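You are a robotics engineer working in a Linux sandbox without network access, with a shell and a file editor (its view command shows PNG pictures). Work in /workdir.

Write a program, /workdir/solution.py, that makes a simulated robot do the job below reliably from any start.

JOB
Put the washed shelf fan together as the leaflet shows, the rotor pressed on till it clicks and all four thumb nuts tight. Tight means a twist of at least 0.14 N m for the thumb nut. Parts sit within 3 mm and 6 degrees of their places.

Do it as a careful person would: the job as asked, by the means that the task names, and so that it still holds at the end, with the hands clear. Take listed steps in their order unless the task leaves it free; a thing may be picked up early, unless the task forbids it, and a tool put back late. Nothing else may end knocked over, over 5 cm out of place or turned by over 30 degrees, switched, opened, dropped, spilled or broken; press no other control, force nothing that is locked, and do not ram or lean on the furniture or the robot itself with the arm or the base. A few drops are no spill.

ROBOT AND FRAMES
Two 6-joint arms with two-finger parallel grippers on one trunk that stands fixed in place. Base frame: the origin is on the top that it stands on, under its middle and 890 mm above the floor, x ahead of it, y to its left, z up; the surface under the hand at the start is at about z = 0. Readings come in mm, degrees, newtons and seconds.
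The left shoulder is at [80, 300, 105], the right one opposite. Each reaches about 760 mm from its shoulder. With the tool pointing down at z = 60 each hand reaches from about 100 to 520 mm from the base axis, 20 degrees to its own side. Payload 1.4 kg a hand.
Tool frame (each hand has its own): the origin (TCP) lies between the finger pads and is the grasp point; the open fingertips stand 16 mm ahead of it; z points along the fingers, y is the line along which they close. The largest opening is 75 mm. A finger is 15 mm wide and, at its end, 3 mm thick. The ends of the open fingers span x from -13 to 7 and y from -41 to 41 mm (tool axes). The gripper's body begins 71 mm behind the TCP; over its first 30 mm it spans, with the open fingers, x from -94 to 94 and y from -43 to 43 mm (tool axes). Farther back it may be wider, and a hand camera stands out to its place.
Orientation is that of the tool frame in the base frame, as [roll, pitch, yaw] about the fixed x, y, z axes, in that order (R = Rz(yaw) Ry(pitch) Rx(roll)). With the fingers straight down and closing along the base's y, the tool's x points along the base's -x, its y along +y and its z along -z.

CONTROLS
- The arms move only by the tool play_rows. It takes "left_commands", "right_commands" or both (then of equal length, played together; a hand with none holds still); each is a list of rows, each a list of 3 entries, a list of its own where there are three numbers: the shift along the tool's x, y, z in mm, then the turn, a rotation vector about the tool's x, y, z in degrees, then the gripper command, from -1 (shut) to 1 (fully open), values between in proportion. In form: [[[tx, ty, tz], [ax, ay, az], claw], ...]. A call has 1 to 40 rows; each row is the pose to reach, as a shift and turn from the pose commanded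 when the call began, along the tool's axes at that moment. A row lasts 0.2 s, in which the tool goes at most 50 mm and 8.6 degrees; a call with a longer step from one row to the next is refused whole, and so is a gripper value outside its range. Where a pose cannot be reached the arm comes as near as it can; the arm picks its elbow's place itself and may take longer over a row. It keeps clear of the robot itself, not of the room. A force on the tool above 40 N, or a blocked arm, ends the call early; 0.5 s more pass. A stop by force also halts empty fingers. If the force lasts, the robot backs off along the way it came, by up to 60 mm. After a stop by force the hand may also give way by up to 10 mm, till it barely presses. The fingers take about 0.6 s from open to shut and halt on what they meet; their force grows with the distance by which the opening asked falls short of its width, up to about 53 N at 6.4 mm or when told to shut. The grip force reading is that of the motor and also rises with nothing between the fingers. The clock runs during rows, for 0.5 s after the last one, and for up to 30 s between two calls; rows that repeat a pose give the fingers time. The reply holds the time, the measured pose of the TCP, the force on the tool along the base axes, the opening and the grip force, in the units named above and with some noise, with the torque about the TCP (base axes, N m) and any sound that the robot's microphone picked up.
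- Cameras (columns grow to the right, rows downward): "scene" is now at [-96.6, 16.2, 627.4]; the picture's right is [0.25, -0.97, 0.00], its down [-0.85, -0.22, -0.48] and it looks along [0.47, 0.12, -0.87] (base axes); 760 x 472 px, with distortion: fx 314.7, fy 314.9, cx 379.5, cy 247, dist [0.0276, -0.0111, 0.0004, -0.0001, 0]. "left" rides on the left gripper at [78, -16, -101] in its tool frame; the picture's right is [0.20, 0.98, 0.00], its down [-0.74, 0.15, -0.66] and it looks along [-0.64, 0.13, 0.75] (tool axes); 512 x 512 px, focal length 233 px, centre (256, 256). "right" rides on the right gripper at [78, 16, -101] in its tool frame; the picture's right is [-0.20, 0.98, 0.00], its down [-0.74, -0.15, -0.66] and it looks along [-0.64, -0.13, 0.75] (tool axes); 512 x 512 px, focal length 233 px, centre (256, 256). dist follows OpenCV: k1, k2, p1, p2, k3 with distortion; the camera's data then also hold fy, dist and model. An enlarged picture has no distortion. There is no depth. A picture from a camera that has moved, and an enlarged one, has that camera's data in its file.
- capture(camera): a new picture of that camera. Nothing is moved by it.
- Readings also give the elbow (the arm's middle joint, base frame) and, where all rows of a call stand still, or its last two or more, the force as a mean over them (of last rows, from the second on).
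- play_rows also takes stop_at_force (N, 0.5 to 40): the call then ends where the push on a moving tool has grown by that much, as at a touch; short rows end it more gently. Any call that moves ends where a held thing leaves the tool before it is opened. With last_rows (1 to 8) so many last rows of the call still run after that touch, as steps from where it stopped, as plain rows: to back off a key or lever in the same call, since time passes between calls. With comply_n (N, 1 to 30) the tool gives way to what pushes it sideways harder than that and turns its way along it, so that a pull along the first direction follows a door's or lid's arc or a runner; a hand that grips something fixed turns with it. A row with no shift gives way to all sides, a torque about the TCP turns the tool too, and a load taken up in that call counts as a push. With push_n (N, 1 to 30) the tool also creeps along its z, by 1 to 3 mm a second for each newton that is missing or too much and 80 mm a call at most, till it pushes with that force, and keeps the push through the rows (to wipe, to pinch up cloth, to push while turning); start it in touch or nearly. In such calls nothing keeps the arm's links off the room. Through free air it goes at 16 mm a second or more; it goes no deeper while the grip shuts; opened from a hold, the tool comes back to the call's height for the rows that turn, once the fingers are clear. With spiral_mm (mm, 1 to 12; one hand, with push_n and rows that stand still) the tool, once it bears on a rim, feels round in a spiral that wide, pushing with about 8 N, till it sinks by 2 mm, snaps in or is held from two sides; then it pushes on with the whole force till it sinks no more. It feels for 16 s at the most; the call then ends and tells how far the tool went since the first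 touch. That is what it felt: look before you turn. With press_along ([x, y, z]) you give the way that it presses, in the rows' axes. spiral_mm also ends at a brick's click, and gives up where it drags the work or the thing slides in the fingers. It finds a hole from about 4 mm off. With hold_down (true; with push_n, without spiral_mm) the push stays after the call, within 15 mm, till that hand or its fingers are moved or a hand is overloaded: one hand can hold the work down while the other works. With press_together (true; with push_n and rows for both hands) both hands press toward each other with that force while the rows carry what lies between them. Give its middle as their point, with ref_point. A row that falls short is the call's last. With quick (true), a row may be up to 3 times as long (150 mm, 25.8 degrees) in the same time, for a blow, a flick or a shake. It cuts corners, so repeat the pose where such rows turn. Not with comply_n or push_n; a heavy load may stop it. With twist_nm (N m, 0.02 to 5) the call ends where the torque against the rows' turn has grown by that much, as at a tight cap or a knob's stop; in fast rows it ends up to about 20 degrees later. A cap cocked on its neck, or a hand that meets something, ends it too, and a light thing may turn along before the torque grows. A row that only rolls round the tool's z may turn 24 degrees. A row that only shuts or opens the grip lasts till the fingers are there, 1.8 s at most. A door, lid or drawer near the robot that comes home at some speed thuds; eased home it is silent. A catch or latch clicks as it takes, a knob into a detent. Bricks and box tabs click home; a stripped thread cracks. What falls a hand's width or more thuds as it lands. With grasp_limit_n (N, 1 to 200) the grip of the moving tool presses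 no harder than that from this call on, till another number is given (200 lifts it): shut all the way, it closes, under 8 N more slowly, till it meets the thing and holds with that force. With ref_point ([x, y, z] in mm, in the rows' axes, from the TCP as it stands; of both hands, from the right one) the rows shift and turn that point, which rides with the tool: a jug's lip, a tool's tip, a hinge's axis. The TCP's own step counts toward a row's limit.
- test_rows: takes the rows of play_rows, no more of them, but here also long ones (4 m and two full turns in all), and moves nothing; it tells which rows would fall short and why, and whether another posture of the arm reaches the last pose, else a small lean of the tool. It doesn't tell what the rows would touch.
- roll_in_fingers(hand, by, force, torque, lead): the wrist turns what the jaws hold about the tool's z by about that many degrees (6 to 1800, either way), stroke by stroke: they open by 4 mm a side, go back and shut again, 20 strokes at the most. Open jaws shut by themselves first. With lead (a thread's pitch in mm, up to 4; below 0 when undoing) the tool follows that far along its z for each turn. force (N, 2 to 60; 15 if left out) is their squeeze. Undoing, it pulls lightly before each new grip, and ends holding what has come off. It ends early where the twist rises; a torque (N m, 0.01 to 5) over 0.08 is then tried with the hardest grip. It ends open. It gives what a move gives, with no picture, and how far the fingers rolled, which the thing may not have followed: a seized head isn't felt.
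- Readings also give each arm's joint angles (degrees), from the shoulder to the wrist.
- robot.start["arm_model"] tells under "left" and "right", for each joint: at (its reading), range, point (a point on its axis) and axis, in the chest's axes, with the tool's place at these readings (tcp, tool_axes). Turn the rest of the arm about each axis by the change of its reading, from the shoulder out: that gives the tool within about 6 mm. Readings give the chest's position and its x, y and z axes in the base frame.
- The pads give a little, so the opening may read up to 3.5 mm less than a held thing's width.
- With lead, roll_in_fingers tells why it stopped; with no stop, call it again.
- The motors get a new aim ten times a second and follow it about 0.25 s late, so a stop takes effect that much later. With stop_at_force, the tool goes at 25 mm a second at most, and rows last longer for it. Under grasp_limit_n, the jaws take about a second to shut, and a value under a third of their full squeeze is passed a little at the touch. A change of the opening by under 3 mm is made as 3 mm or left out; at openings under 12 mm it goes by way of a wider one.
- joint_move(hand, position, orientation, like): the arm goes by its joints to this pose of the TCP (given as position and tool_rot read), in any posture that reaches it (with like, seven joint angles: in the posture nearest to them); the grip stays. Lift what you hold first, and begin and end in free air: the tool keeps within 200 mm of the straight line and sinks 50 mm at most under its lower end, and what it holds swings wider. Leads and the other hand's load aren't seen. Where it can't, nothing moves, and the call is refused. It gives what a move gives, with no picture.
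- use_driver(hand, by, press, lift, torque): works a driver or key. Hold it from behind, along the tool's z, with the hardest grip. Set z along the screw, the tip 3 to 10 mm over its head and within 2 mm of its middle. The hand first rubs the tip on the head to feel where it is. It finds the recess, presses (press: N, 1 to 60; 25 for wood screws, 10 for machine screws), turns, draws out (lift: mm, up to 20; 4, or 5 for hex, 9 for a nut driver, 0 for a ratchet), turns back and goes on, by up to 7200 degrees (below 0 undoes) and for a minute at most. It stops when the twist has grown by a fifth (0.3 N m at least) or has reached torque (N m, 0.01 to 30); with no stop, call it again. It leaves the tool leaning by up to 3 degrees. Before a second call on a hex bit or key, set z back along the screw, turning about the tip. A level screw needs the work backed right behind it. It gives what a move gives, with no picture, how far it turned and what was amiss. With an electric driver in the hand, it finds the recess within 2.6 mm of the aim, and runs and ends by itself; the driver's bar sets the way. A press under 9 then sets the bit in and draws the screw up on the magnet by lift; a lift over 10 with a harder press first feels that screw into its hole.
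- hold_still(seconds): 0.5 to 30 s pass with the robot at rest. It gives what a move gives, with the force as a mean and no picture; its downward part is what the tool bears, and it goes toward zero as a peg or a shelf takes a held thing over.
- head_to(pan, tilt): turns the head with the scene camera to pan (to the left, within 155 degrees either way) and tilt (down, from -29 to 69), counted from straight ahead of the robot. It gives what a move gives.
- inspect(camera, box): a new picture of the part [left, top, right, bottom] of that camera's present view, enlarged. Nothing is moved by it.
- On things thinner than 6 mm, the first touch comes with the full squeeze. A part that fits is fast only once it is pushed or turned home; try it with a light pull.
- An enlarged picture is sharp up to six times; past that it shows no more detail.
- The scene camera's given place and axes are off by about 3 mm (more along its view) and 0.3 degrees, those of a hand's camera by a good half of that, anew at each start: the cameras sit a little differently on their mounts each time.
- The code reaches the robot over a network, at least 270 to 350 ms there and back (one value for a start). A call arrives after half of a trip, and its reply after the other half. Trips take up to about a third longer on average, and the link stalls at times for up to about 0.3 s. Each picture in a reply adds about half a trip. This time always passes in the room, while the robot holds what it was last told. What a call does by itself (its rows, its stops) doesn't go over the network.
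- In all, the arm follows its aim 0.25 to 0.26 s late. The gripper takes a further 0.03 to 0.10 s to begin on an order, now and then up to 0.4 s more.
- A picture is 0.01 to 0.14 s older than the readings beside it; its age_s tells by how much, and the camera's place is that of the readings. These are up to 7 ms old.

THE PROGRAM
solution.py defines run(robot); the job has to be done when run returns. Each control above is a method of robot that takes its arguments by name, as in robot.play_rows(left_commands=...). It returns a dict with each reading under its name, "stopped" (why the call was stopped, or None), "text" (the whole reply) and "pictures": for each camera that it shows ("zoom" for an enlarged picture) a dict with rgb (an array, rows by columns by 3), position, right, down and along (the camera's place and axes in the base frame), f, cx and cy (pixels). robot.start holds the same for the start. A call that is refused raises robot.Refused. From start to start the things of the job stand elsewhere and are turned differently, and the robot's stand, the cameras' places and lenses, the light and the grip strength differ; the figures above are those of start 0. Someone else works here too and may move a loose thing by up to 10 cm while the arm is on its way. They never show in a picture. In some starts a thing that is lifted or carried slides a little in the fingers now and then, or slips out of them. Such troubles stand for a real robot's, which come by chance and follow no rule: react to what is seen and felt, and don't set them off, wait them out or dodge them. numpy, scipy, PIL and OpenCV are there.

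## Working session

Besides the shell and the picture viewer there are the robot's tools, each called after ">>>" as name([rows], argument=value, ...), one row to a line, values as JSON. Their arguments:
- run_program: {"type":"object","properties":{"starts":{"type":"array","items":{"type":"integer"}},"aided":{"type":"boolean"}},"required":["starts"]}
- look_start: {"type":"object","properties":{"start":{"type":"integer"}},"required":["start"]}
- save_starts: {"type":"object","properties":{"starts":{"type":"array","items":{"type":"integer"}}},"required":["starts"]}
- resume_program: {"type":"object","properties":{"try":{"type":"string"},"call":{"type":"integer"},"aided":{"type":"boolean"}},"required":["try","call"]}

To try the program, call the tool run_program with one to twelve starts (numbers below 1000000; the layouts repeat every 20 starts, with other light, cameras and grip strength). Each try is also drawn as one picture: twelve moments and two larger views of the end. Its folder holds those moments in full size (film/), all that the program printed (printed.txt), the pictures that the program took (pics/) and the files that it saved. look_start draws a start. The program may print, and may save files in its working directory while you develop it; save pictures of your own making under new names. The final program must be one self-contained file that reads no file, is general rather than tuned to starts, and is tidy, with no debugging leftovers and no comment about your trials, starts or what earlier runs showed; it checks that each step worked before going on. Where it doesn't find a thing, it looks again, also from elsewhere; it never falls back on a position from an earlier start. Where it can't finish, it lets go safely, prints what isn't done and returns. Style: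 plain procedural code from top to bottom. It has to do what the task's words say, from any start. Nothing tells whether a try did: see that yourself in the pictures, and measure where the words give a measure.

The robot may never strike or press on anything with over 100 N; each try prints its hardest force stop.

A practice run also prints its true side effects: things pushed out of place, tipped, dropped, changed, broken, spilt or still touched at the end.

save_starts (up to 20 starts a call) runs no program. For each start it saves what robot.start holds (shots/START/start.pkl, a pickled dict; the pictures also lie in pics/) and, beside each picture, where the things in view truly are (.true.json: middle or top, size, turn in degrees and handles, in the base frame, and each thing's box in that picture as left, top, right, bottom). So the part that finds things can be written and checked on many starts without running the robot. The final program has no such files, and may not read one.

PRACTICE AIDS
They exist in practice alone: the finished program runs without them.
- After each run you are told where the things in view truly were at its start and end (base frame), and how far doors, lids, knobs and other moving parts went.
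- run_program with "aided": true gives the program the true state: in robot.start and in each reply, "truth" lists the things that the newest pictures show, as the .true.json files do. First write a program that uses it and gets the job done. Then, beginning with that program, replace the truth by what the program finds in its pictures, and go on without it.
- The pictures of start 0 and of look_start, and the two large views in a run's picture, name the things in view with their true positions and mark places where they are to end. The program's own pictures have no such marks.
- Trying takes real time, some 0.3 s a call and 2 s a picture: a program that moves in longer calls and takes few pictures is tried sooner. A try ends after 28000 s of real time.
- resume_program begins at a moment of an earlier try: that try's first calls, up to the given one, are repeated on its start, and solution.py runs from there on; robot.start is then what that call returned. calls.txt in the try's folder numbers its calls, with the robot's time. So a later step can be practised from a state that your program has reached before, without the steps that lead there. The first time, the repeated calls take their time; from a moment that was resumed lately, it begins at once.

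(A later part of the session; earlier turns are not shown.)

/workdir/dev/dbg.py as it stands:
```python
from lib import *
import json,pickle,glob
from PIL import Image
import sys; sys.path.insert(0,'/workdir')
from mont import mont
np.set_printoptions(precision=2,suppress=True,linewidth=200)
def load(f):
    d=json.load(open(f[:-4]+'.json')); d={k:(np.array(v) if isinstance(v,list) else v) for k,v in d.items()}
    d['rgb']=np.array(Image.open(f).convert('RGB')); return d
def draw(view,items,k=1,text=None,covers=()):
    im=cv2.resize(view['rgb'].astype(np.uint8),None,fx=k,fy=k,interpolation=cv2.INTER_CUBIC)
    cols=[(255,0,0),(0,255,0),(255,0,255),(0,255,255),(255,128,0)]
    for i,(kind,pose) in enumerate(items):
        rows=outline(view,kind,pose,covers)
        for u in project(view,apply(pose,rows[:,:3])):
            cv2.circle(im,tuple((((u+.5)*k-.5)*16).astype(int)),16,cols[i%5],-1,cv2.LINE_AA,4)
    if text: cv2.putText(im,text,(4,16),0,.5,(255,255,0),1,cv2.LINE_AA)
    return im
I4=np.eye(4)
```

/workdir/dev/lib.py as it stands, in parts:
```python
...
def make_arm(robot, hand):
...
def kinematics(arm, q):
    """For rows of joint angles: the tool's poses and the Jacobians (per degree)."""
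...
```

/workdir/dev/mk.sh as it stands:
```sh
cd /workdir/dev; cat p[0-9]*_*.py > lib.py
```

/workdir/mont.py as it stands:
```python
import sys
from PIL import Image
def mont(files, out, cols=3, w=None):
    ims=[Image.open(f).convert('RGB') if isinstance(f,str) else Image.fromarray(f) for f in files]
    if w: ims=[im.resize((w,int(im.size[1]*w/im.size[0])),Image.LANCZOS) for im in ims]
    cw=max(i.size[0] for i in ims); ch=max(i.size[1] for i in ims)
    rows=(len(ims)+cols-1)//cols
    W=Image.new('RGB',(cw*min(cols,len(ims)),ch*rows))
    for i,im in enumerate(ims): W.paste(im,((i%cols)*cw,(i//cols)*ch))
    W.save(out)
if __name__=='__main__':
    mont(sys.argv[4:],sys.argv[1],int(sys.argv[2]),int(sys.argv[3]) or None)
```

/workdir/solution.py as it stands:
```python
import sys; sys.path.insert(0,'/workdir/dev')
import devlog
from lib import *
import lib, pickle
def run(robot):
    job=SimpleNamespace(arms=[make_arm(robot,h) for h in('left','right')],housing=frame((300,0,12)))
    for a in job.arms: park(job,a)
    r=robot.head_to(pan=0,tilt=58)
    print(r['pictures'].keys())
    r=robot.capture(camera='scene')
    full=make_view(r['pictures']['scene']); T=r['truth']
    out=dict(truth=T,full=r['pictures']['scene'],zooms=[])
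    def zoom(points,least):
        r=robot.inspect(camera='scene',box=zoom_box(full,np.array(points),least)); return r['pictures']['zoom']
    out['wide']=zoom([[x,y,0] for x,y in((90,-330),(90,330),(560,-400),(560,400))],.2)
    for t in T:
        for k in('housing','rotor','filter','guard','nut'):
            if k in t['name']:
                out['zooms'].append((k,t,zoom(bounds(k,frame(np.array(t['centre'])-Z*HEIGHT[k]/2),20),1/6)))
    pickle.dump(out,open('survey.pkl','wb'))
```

```bash
cd /workdir; cut -c1-210 runs/016_start0/printed.txt | sed -n '1,12p;28,75p'; ls runs/016_start0; ls pics | head -40
```

```text
turn 185.6 pinch [ 2.94 -1.96 71.85] yaw -99.5 F [ 2.1 -1.8  2.3] T [0.0, 0.1, 0.07] w 19.0 22.9 lag6 -0.75
back 188.8 pinch [ 1.68 -2.56 67.41] yaw 99.9 F [ 0.7 -1.9  0.2] T [-0.02, -0.01, -0.02] w 34.0 0.1 lag6 0.28
   truth [([238.0, 23.0, 76.0], 99.0, 0)]
turn 194.2 pinch [ 0.74 -3.09 69.02] yaw -100.0 F [ 0.1 -1.9  1.8] T [0.03, 0.04, 0.1] w 19.5 16.2 lag6 -0.34
back 197.7 pinch [ 0.57 -1.31 65.08] yaw 100.0 F [ 2.5 -4.6  1.1] T [0.07, -0.01, 0.03] w 33.5 0.0 lag6 0.19
turn 202.9 pinch [-0.08 -3.44 66.85] yaw -99.9 F [ 2.8 -4.7  1.9] T [0.16, 0.13, 0.01] w 19.2 16.1 lag6 -0.55
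back 206.4 pinch [ 0.88  0.46 65.99] yaw 99.8 F [ 2.2 -3.6  1.1] T [0.01, 0.03, 0.01] w 34.2 0.1 lag6 0.38
turn 211.4 pinch [-1.64 -3.9  68.08] yaw -99.8 F [ 2.  -3.2  2.7] T [0.11, 0.07, 0.04] w 19.2 15.7 lag6 -0.60
back 214.8 pinch [ 1.01  0.15 65.25] yaw 100.0 F [ 2.2 -2.4  0.3] T [0.02, 0.0, -0.01] w 34.2 0.0 lag6 0.31
   truth [([238.0, 23.0, 75.0], -137.0, 0)]
turn 219.8 pinch [-1.18 -3.37 66.27] yaw -99.9 F [ 1.2 -4.2  3.9] T [0.08, 0.08, 0.04] w 19.6 16.4 lag6 -0.38
back 223.2 pinch [ 0.37 -0.24 62.95] yaw 100.0 F [-0.3 -0.8 -0.6] T [0.03, -0.02, -0.01] w 33.5 0.1 lag6 0.19
   [28 play_rows t=285.2] stopped in row 7 (left hand): the torque grew by the amount asked; the commanded pose is now the measured one []
turn 285.2 pinch [ 1.99 -1.52 60.23] yaw 14.6 F [ 1.8 -1.4  0.5] T [0.03, 0.12, -0.05] w 19.2 16.2 lag6 0.00
back 287.0 pinch [-0.64 -0.63 60.44] yaw 40.1 F [ 2.1 -2.1 -0.8] T [0.04, 0.0, -0.03] w 34.2 0.1 lag6 0.15
   truth [([238.0, 23.0, 71.0], -178.0, 0)]
CKPT seated call 30
shut 20 289.6 pinch [-1.23  0.01 60.27] yaw 40.3 F [ 3.1 -2.6 -0.2] T [0.05, 0.05, -0.08] w 19.2 15.6 lag6 -0.03
  by 2 290.8 pinch [-1.23  0.5  60.28] yaw 39.4 F [-1.3  1.6  0.5] T [-0.05, 0.04, 0.15] w 19.2 16.1 lag6 -1.23
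  by 4 292.0 pinch [-1.07 -0.05 59.98] yaw 37.8 F [-0.8  2.4  0.3] T [0.06, -0.02, 0.1] w 19.2 16.6 lag6 -1.49
  by 6 293.2 pinch [-1.    0.03 60.  ] yaw 35.7 F [-0.6 -0.2 -0.4] T [0.07, 0.0, 0.11] w 19.4 16.8 lag6 -1.56
  by 9 294.4 pinch [-0.83 -0.11 59.67] yaw 32.7 F [-0.1  2.3 -0.5] T [0.09, 0.01, 0.15] w 19.5 16.6 lag6 -1.45
  by 12 295.6 pinch [-0.91  0.45 59.7 ] yaw 29.9 F [-1.6  2.6 -0.2] T [0.01, -0.01, 0.11] w 19.5 17.4 lag6 -1.54
  by 16 296.8 pinch [-1.06  0.36 59.64] yaw 25.6 F [-0.6  1.9  0.6] T [0.03, -0.01, 0.1] w 19.5 17.0 lag6 -1.41
  by 22 298.0 pinch [-0.88  0.11 59.35] yaw 19.1 F [-0.6  1.8 -0.7] T [0.0, 0.01, 0.07] w 19.2 16.2 lag6 -0.90
  by 30 299.7 pinch [-0.38 -0.47 59.73] yaw 11.6 F [0.1 0.7 0.1] T [0.08, -0.01, 0.09] w 19.2 15.8 lag6 -1.47
  by 45 301.1 pinch [-0.68 -0.35 60.09] yaw -3.6 F [-0.7  0.8 -0.5] T [-0.03, -0.04, 0.1] w 19.5 17.8 lag6 -1.09
   truth [([238.0, 23.0, 71.0], 179.0, 0)]
back 303.5 pinch [-0.85  0.05 61.88] yaw 40.2 F [ 1.5 -2.8  0.6] T [0.01, 0.02, -0.03] w 33.5 0.0 lag6 0.05
   truth [([238.0, 23.0, 71.0], 179.0, 0)]
shut 30 305.7 pinch [-0.66  0.06 61.77] yaw 40.2 F [ 1.2 -2.3 -0.7] T [0.1, -0.05, -0.02] w 18.9 31.3 lag6 0.07
  by 2 306.9 pinch [-0.7   0.12 61.31] yaw 39.8 F [-0.4  2.5  0.5] T [0.03, 0.0, 0.14] w 18.9 31.3 lag6 -1.59
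  by 4 308.1 pinch [-0.5  -0.03 61.29] yaw 37.9 F [-0.4  2.1  1.1] T [0.16, 0.07, 0.15] w 18.9 31.3 lag6 -1.72
  by 6 309.3 pinch [-0.62 -0.14 61.23] yaw 36.3 F [-1.5  2.4  0.2] T [0.16, 0.02, 0.12] w 18.9 30.6 lag6 -2.04
  by 9 310.5 pinch [-0.62  0.05 61.08] yaw 33.3 F [-2.2  4.1  0.2] T [0.05, -0.03, 0.22] w 19.0 32.0 lag6 -1.98
  by 12 311.8 pinch [-0.56 -0.07 61.56] yaw 30.5 F [ 0.3 -1.1  0.3] T [0.16, 0.05, 0.21] w 19.0 31.8 lag6 -2.20
  by 16 312.9 pinch [-0.35 -0.34 60.88] yaw 26.8 F [-1.1  1.1  0.5] T [0.15, 0.0, 0.24] w 19.0 31.6 lag6 -2.55
  by 22 314.2 pinch [-0.46 -0.18 60.82] yaw 20.2 F [-3.2  3.7 -0.7] T [0.12, -0.07, 0.17] w 19.2 33.2 lag6 -2.00
  by 30 315.4 pinch [-0.83  0.38 61.04] yaw 11.5 F [-1.2  1.9  0.2] T [0.05, -0.05, 0.16] w 19.2 33.4 lag6 -1.35
  by 45 316.8 pinch [-0.31 -0.75 61.16] yaw -2.7 F [-1.6  1.5  0.8] T [0.04, -0.1, 0.2] w 19.0 31.5 lag6 -2.08
   truth [([238.0, 23.0, 71.0], 168.0, 0)]
back 319.2 pinch [ 0.22  0.12 61.49] yaw 40.2 F [ 1.3 -1.5 -0.2] T [0.0, 0.03, -0.03] w 34.0 0.0 lag6 0.10
   truth [([238.0, 23.0, 71.0], 168.0, 0)]
shut 40 321.4 pinch [ 0.32  0.04 61.57] yaw 40.4 F [ 1.2 -3.1  1.4] T [0.22, 0.01, -0.06] w 19.2 35.7 lag6 -0.04
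  by 2 322.6 pinch [-0.22 -0.27 60.9 ] yaw 39.7 F [-0.9  2.   0.4] T [-0.08, 0.03, 0.13] w 19.2 36.7 lag6 -1.45
  by 4 323.8 pinch [-0.64 -0.43 60.88] yaw 37.6 F [0.  2.1 0.2] T [0.05, -0.02, 0.11] w 19.1 35.7 lag6 -1.30
  by 6 325.0 pinch [-0.57 -0.31 60.98] yaw 35.4 F [ 0.6 -0.1  1.5] T [0.07, 0.03, 0.09] w 19.0 35.0 lag6 -1.22
  by 9 326.2 pinch [-0.64 -0.46 60.64] yaw 32.4 F [-1.6  1.8 -0.2] T [0.04, -0.04, 0.13] w 18.9 34.8 lag6 -1.07
  by 12 327.4 pinch [-0.25 -0.02 60.64] yaw 29.9 F [-2.1  2.4 -0.5] T [0.17, -0.05, 0.13] w 18.8 34.9 lag6 -1.44
  by 16 328.6 pinch [-0.37 -0.21 60.64] yaw 26.5 F [-2.2  1.2 -0.4] T [0.22, -0.03, 0.2] w 19.0 34.5 lag6 -2.04
  by 22 329.9 pinch [-0.43 -0.19 60.7 ] yaw 20.6 F [-1.7  1.7  0.9] T [0.09, -0.01, 0.28] w 19.1 36.1 lag6 -2.24
  by 30 331.2 pinch [-0.63 -0.07 60.63] yaw 12.0 F [-2.4  3.  -1.1] T [0.07, -0.1, 0.25] w 19.2 36.4 lag6 -1.72
  by 45 332.7 pinch [-0.41 -0.46 61.08] yaw -3.2 F [ 0.9 -4.1  1.6] T [0.1, -0.07, 0.2] w 18.9 35.1 lag6 -1.48
   truth [([238.0, 23.0, 71.0], 163.0, 0)]
back 335.2 pinch [ 0.58  0.32 60.48] yaw 40.1 F [ 2.6 -1.4  0.9] T [0.01, -0.03, -0.06] w 33.9 0.1 lag6 0.22
   truth [([238.0, 23.0, 71.0], 163.0, 0)]
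shut 200 337.0 pinch [ 0.54  0.13 60.35] yaw 40.3 F [ 1.4 -3.5  1. ] T [0.17, 0.02, -0.05] w 19.2 53.3 lag6 0.07
  by 2 338.1 pinch [ 0.08  0.02 59.87] yaw 39.9 F [0.4 1.3 0.7] T [0.16, 0.02, 0.15] w 19.2 53.4 lag6 -1.53
  by 4 339.4 pinch [-0.06  0.03 59.83] yaw 38.3 F [-1.   2.1  0.1] T [0.2, 0.03, 0.17] w 19.2 52.8 lag6 -1.86
  by 6 340.5 pinch [-0.23  0.08 59.86] yaw 35.9 F [-1.4  1.5  0.3] T [0.14, -0.01, 0.18] w 19.1 53.5 lag6 -1.82
calls.txt
ck_seated.pkl
film
film.png
pics
printed.txt
solution.py
m.png
```

```bash
cd /workdir; cat runs/010_start0/solution.py | tail -45; cat > dev/t21.py <<'E'
from dbg import *
st=pickle.load(open('/workdir/shots/0/start.pkl','rb'))
rb=SimpleNamespace(start=st)
arms={h:make_arm(rb,h) for h in('left','right')}
for s in (0,3):
    L=pickle.load(open(f'/workdir/runs/010_start{s}/log.pkl','rb'))
    for e in L:
        hand,tag,c,q,F,T,stp=e
        J=kinematics(arms[hand],q)[1][0]
        tau=J[:3].T@np.array(F)/1000/np.radians(1)+J[3:].T@np.array(T)
        if np.linalg.norm(F)>4: print(s,hand,tag,np.array(c)-q,tau,np.array(F),stp)
E
cd dev; sh mk.sh; python t21.py | cut -c1-200 | head -70
```

```text
import sys; sys.path.insert(0,'/workdir/dev')
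import devlog
from lib import *
import lib, pickle
def run(robot):
    robot=devlog.Spy(robot)
    job=SimpleNamespace(arms=[make_arm(robot,h) for h in('left','right')],built=[('housing',HERE)],leaflet_y=-70,loose=[],covers=[])
    log=[]
    rng=np.random.default_rng(1)
    for a in job.arms[::-1]:
        sgn=1 if a.hand=='left' else -1
        def go(q,tag,n=2):
            r=play(a,[q]*n)
            log.append((a.hand,tag,a.q+a.lag,a.q.copy(),a.force,np.array(r[a.hand+'_wrist_torque']),r['stopped']))
        for P in ((330,sgn*60,110),(430,sgn*180,90)):
            goal=frame(P,down(heading(np.array(P)-a.points[0]),0))
            follow(a,straight(a,tool(a),goal,a.q,30),free=False)
            q=a.q+a.lag; go(q,'start')
            for k in range(28):
                q=q+rng.choice([-1,1],6)*rng.uniform(.1,1.2,6)-.15*(q-solve(a,goal,q)[0][0])
                go(q,'rand',2 if k%2 else 1)
                if k%7==3: go(q,'wait',5)
            for s in(1,-1):
                for k in range(8):
                    q=q+s*.22; go(q,'ramp',1)
        follow(a,straight(a,tool(a),frame((400,sgn*296,130),down(0,10)),a.q,30),free=False)
    pickle.dump(log,open('log.pkl','wb'))
0 right start [ 0.05  0.53 -0.42  0.47  0.08 -0.33] [-0.3   0.32  1.05  0.84  0.1   0.01] [-2.4 -3.1 -1.1] None
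0 right rand [-0.52 -0.79 -0.11 -0.35 -0.04  0.11] [ 0.31 -0.06 -1.03 -1.02 -0.17  0.01] [2.7 3.5 0.2] None
0 right rand [ 0.02  0.53 -0.28 -0.26 -0.08 -0.28] [-0.45  0.01  1.07  1.11  0.2  -0.04] [-2.8 -3.9  0.1] None
0 right rand [-0.19  0.45  0.08 -0.59  0.02 -0.24] [ 0.34  0.36  1.53  1.35 -0.14  0.03] [-4.9 -3.2 -1.1] None
0 right start [-0.52  0.55  0.18 -0.15  0.02  0.13] [ 0.27 -0.02  1.07  1.14 -0.01 -0.02] [-5.2 -1.1 -0.1] None
0 right rand [ 0.22 -0.18  0.48 -0.74 -0.05 -0.28] [-0.08 -0.71 -1.24 -0.89  0.04  0.1 ] [3.6 1.3 1.7] None
0 right rand [-0.31  0.5  -0.28 -0.82  0.22  0.03] [ 0.15  0.59  1.41  1.14 -0.1   0.02] [-4.9 -1.2 -1.4] None
0 right rand [-0.07  0.29  0.11 -0.53 -0.17 -0.11] [-0.39  0.66  1.82  1.52  0.17 -0.  ] [-6.3 -3.  -1.7] None
0 right rand [-0.32 -0.7   0.16 -0.26 -0.15 -0.18] [-0.06  0.13 -0.88 -1.06  0.06  0.04] [ 4.3  1.3 -0.4] None
0 right rand [-0.24  1.28  0.3   0.12  0.27 -0.01] [ 0.12 -0.53  0.58  0.96  0.06 -0.09] [-4.1 -1.2  1.4] None
0 right rand [-0.38  0.34  0.43 -1.16 -0.39 -0.54] [-0.05  0.37  2.01  1.93  0.03  0.06] [-8.2 -2.4 -0.4] None
0 right rand [-0.29 -1.24 -0.07  0.14 -0.19  0.  ] [ 0.24 -0.11 -1.15 -1.17 -0.04  0.01] [4.7 2.1 0.1] None
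0 right rand [-0.12 -0.78 -0.11  0.28 -0.22 -0.26] [ 0.17 -0.   -0.9  -1.01 -0.08  0.1 ] [ 3.7  1.9 -0.2] None
0 right rand [ 0.07  0.18 -0.39  0.79  0.22  0.14] [ 0.11 -0.52 -1.25 -0.98 -0.08 -0.02] [4.1 1.6 1.2] None
0 right ramp [ 0.18  0.83 -0.25  0.13  0.51  0.27] [-0.28  0.53  1.38  1.06  0.11 -0.08] [-4.6 -2.4 -1.3] None
0 right ramp [-0.36 -0.44 -0.7  -0.06 -0.21 -0.47] [ 0.    0.75  1.34  0.86 -0.04  0.04] [-4.1 -1.2 -1.8] None
0 left rand [-0.36 -0.6  -0.71  0.16 -0.18  0.08] [-0.01 -0.29 -1.14 -0.92 -0.05  0.09] [ 3.2 -3.   1.2] None
0 left rand [ 0.1  -0.59  0.44 -0.38  0.06 -0.28] [ 0.25 -0.16 -0.93 -0.82 -0.11  0.09] [ 2.3 -3.2  0.8] None
0 left rand [-0.3   0.27  0.12 -0.13 -0.14  0.28] [ 0.2   0.08  1.07  1.07 -0.09  0.03] [-3.7  2.6 -0.1] None
0 left rand [ 0.21 -0.82  0.44  0.03  0.35 -0.26] [ 0.28 -0.22 -1.07 -0.98 -0.18  0.09] [ 2.4 -3.5  0.5] None
0 left rand [ 0.3  -0.88  0.47  0.11  0.22  0.4 ] [-0.19 -0.36 -1.57 -1.32  0.09 -0.06] [ 4.9 -3.7  1.3] None
0 left ramp [-0.28 -0.37 -0.27  0.16 -0.28 -0.3 ] [-0.02 -0.39 -1.64 -1.35  0.01  0.03] [ 4.4 -4.5  1.3] None
0 left ramp [-0.21 -0.58 -0.12  0.17 -0.24 -0.44] [ 0.2  -0.38 -1.27 -1.   -0.06  0.02] [ 2.9 -3.7  1.3] None
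0 left rand [-0.31 -0.74  0.04  0.3  -0.45  0.19] [ 0.17 -0.51 -1.13 -0.91 -0.03 -0.02] [ 3.6 -1.5  1.1] None
0 left rand [ 0.12 -0.55 -0.32  0.23 -0.3  -0.26] [-0.03 -0.44 -1.94 -1.81  0.04 -0.03] [ 7.6 -2.4  1.1] None
0 left rand [-0.11  0.24  0.4  -0.02  0.14 -0.31] [-0.36  0.12  0.9   0.88  0.13  0.02] [-3.5  2.  -0.3] None
0 left rand [ 0.13 -0.84  0.15 -0.31  0.26 -0.5 ] [-0.17  0.86  1.42  0.86  0.02  0.  ] [-4.2  1.9 -2.5] None
0 left rand [ 0.   -0.85  0.29  0.    0.33  0.39] [-0.21 -0.32 -1.45 -1.33  0.11 -0.07] [ 5.8 -1.5  0.5] None
0 left rand [-0.25 -0.5  -0.1   0.22 -0.24 -0.39] [-0.16 -0.35 -1.6  -1.44  0.12 -0.01] [ 6.3 -1.9  0.8] None
0 left rand [-0.35 -0.07 -0.5  -0.44  0.03 -0.1 ] [ 0.12  0.7   1.48  1.1  -0.1   0.1 ] [-4.9  1.2 -1.7] None
0 left ramp [ 0.21  0.4  -0.11 -0.1   0.17  0.33] [-0.21  0.82  1.97  1.48  0.09 -0.05] [-6.5  3.  -2.1] None
0 left ramp [ 0.28  0.8  -0.49  0.21  0.26  0.2 ] [-0.03  0.81  1.76  1.22  0.04 -0.05] [-5.8  2.3 -2.2] None
0 left ramp [-0.16 -0.63 -0.75  0.15 -0.13 -0.54] [ 0.22  0.5   1.17  0.88 -0.1   0.1 ] [-4.2  0.7 -1.2] None
3 right start [-0.02  0.48 -0.31  0.21  0.08 -0.39] [-0.15  0.43  1.14  0.85  0.03  0.  ] [-2.7 -2.9 -1.4] None
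3 right rand [ 0.09 -0.79  0.43 -0.27 -0.3   0.01] [-0.2  -0.36 -1.47 -1.23  0.19 -0.04] [4.6 3.2 1.2] None
3 right rand [ 0.09 -0.79  0.39  0.06  0.28 -0.16] [ 0.31 -0.46 -1.29 -0.98 -0.17  0.09] [2.6 3.7 1.4] None
3 right rand [-0.15  0.29 -0.44  0.16  0.38 -0.4 ] [ 0.11  0.76  1.38  0.83 -0.04  0.03] [-3.3 -2.4 -2.4] None
3 right rand [-0.1   0.18  0.19 -0.37  0.24 -0.37] [ 0.2   0.3   1.13  0.92 -0.15  0.03] [-3.6 -2.2 -0.9] None
3 right ramp [0.16 0.57 0.1  0.15 0.27 0.31] [-0.32 -0.3  -1.02 -0.81  0.15 -0.04] [3.4 1.9 1. ] None
3 right ramp [0.07 0.58 0.01 0.2  0.13 0.13] [-0.1   0.44  1.33  1.02  0.06 -0.02] [-3.3 -3.5 -1.3] None
3 right ramp [-0.21  0.1  -0.35  0.01 -0.22 -0.26] [-0.28  0.91  1.72  1.08  0.18 -0.05] [-3.3 -4.2 -2.6] None
3 right start [-0.11  0.44 -0.28  0.02 -0.28  0.24] [ 0.13  0.43  1.32  1.14 -0.02  0.03] [-4.9 -1.2 -1. ] None
3 right rand [ 0.39  0.35 -0.17 -0.21  0.56 -0.29] [-0.01  0.55  1.19  0.93 -0.01  0.03] [-3.9 -1.2 -1.3] None
3 right wait [-0.27 -0.72 -0.12  0.02  0.36 -0.16] [-0.07 -0.31 -1.07 -0.97 -0.01  0.01] [4.  1.2 0.7] None
3 right rand [-0.19  0.34 -0.14 -0.4   0.24  0.25] [ 0.22  0.97  1.95  1.5  -0.13  0.01] [-6.3 -1.5 -2.2] None
3 right rand [-0.14  0.22 -0.47  0.2  -0.29  0.4 ] [ 0.01  1.2   1.82  1.16  0.04 -0.07] [-5.  -1.8 -3. ] None
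3 right rand [ 0.24 -0.78  0.07 -0.05  0.3   0.36] [-0.01 -0.47 -1.32 -1.1  -0.03  0.02] [4.7 1.5 0.9] None
3 right ramp [0.25 0.49 0.17 0.03 0.48 0.14] [-0.35  0.45  1.3   1.04  0.1  -0.06] [-4.4 -2.4 -1.1] None
3 right ramp [-0.2  -0.54 -0.42  0.25 -0.41 -0.41] [-0.03 -0.3  -1.02 -0.85  0.07 -0.01] [3.8 1.1 0.6] None
3 left start [-0.13  0.79 -0.73  0.62  0.28 -0.58] [-0.38  0.66  1.4   0.97  0.13 -0.03] [-2.6  3.7 -2. ] None
3 left rand [-0.34  0.33 -0.64  0.2   0.3  -0.27] [ 0.04  0.76  1.42  0.92 -0.1   0.02] [-3.3  2.7 -2.3] None
3 left rand [-0.29 -0.57  0.04 -0.06 -0.23  0.2 ] [ 0.34 -0.44 -1.16 -0.88 -0.12 -0.  ] [ 2.5 -3.2  1.4] None
3 left rand [ 0.17 -0.59  0.61 -0.15  0.1   0.14] [-0.18 -0.29 -1.37 -1.24  0.02 -0.05] [ 4.3 -3.1  0.9] None
3 left rand [ 0.23 -0.26  0.32 -0.19 -0.08  0.33] [-0.22 -0.04 -0.97 -0.95  0.11 -0.07] [ 3.6 -2.3  0.1] None
3 left rand [-0.17  0.57 -0.73  0.32 -0.34  0.34] [ 0.28  0.5   1.2   0.84 -0.09  0.01] [-3.5  2.2 -1.5] None
3 left rand [ 0.22 -0.6  -0.78  0.01 -0.24  0.36] [-0.41  0.16 -0.78 -0.91  0.19 -0.13] [ 3.8 -1.7 -0.4] None
3 left ramp [-0.22 -0.08 -0.13 -0.28 -0.34 -0.3 ] [0.01 0.46 1.12 0.76 0.04 0.01] [-2.7  2.7 -1.5] None
3 left rand [-0.09  0.35 -0.2  -0.21 -0.17  0.38] [-0.16  0.79  1.86  1.48  0.1  -0.03] [-6.3  2.4 -1.9] None
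3 left rand [ 0.38 -0.8  -0.55 -0.04  0.22  0.19] [ 0.18  0.73  1.13  0.69 -0.07 -0.05] [-3.4  0.8 -2. ] None
3 left rand [-0.2   0.24 -0.24 -0.18  0.46 -0.08] [ 0.2   0.72  1.39  1.03 -0.1   0.02] [-4.6  0.9 -1.8] None
3 left rand [ 0.3   0.42 -0.6   0.25 -0.37 -0.29] [-0.2  -0.54 -1.09 -0.8   0.07  0.01] [ 3.7 -0.7  1.4] None
3 left rand [ 0.3  -0.68 -0.26 -0.09 -0.3  -0.16] [-0.1  -0.15 -0.97 -0.97  0.06  0.01] [ 4.  -1.1  0.3] None
3 left rand [ 0.02 -0.68  0.09  0.34  0.02  0.19] [ 0.16 -0.15 -1.03 -1.04 -0.06 -0.01] [ 4.1 -1.7  0.3] None
3 left rand [-0.23  0.03 -0.07 -0.27  0.03  0.04] [ 0.08  0.67  1.33  0.96 -0.02  0.01] [-4.3  1.3 -1.7] None
3 left rand [-0.21 -0.5  -0.31  0.08 -0.15 -0.27] [ 0.27  0.77  1.23  0.72 -0.15  0.05] [-3.9  0.5 -2.2] None
3 left ramp [ 0.19  0.56 -0.04  0.31 -0.24  0.23] [-0.16  0.3   1.17  1.01  0.11 -0.06] [-4.3  2.1 -0.8] None
```

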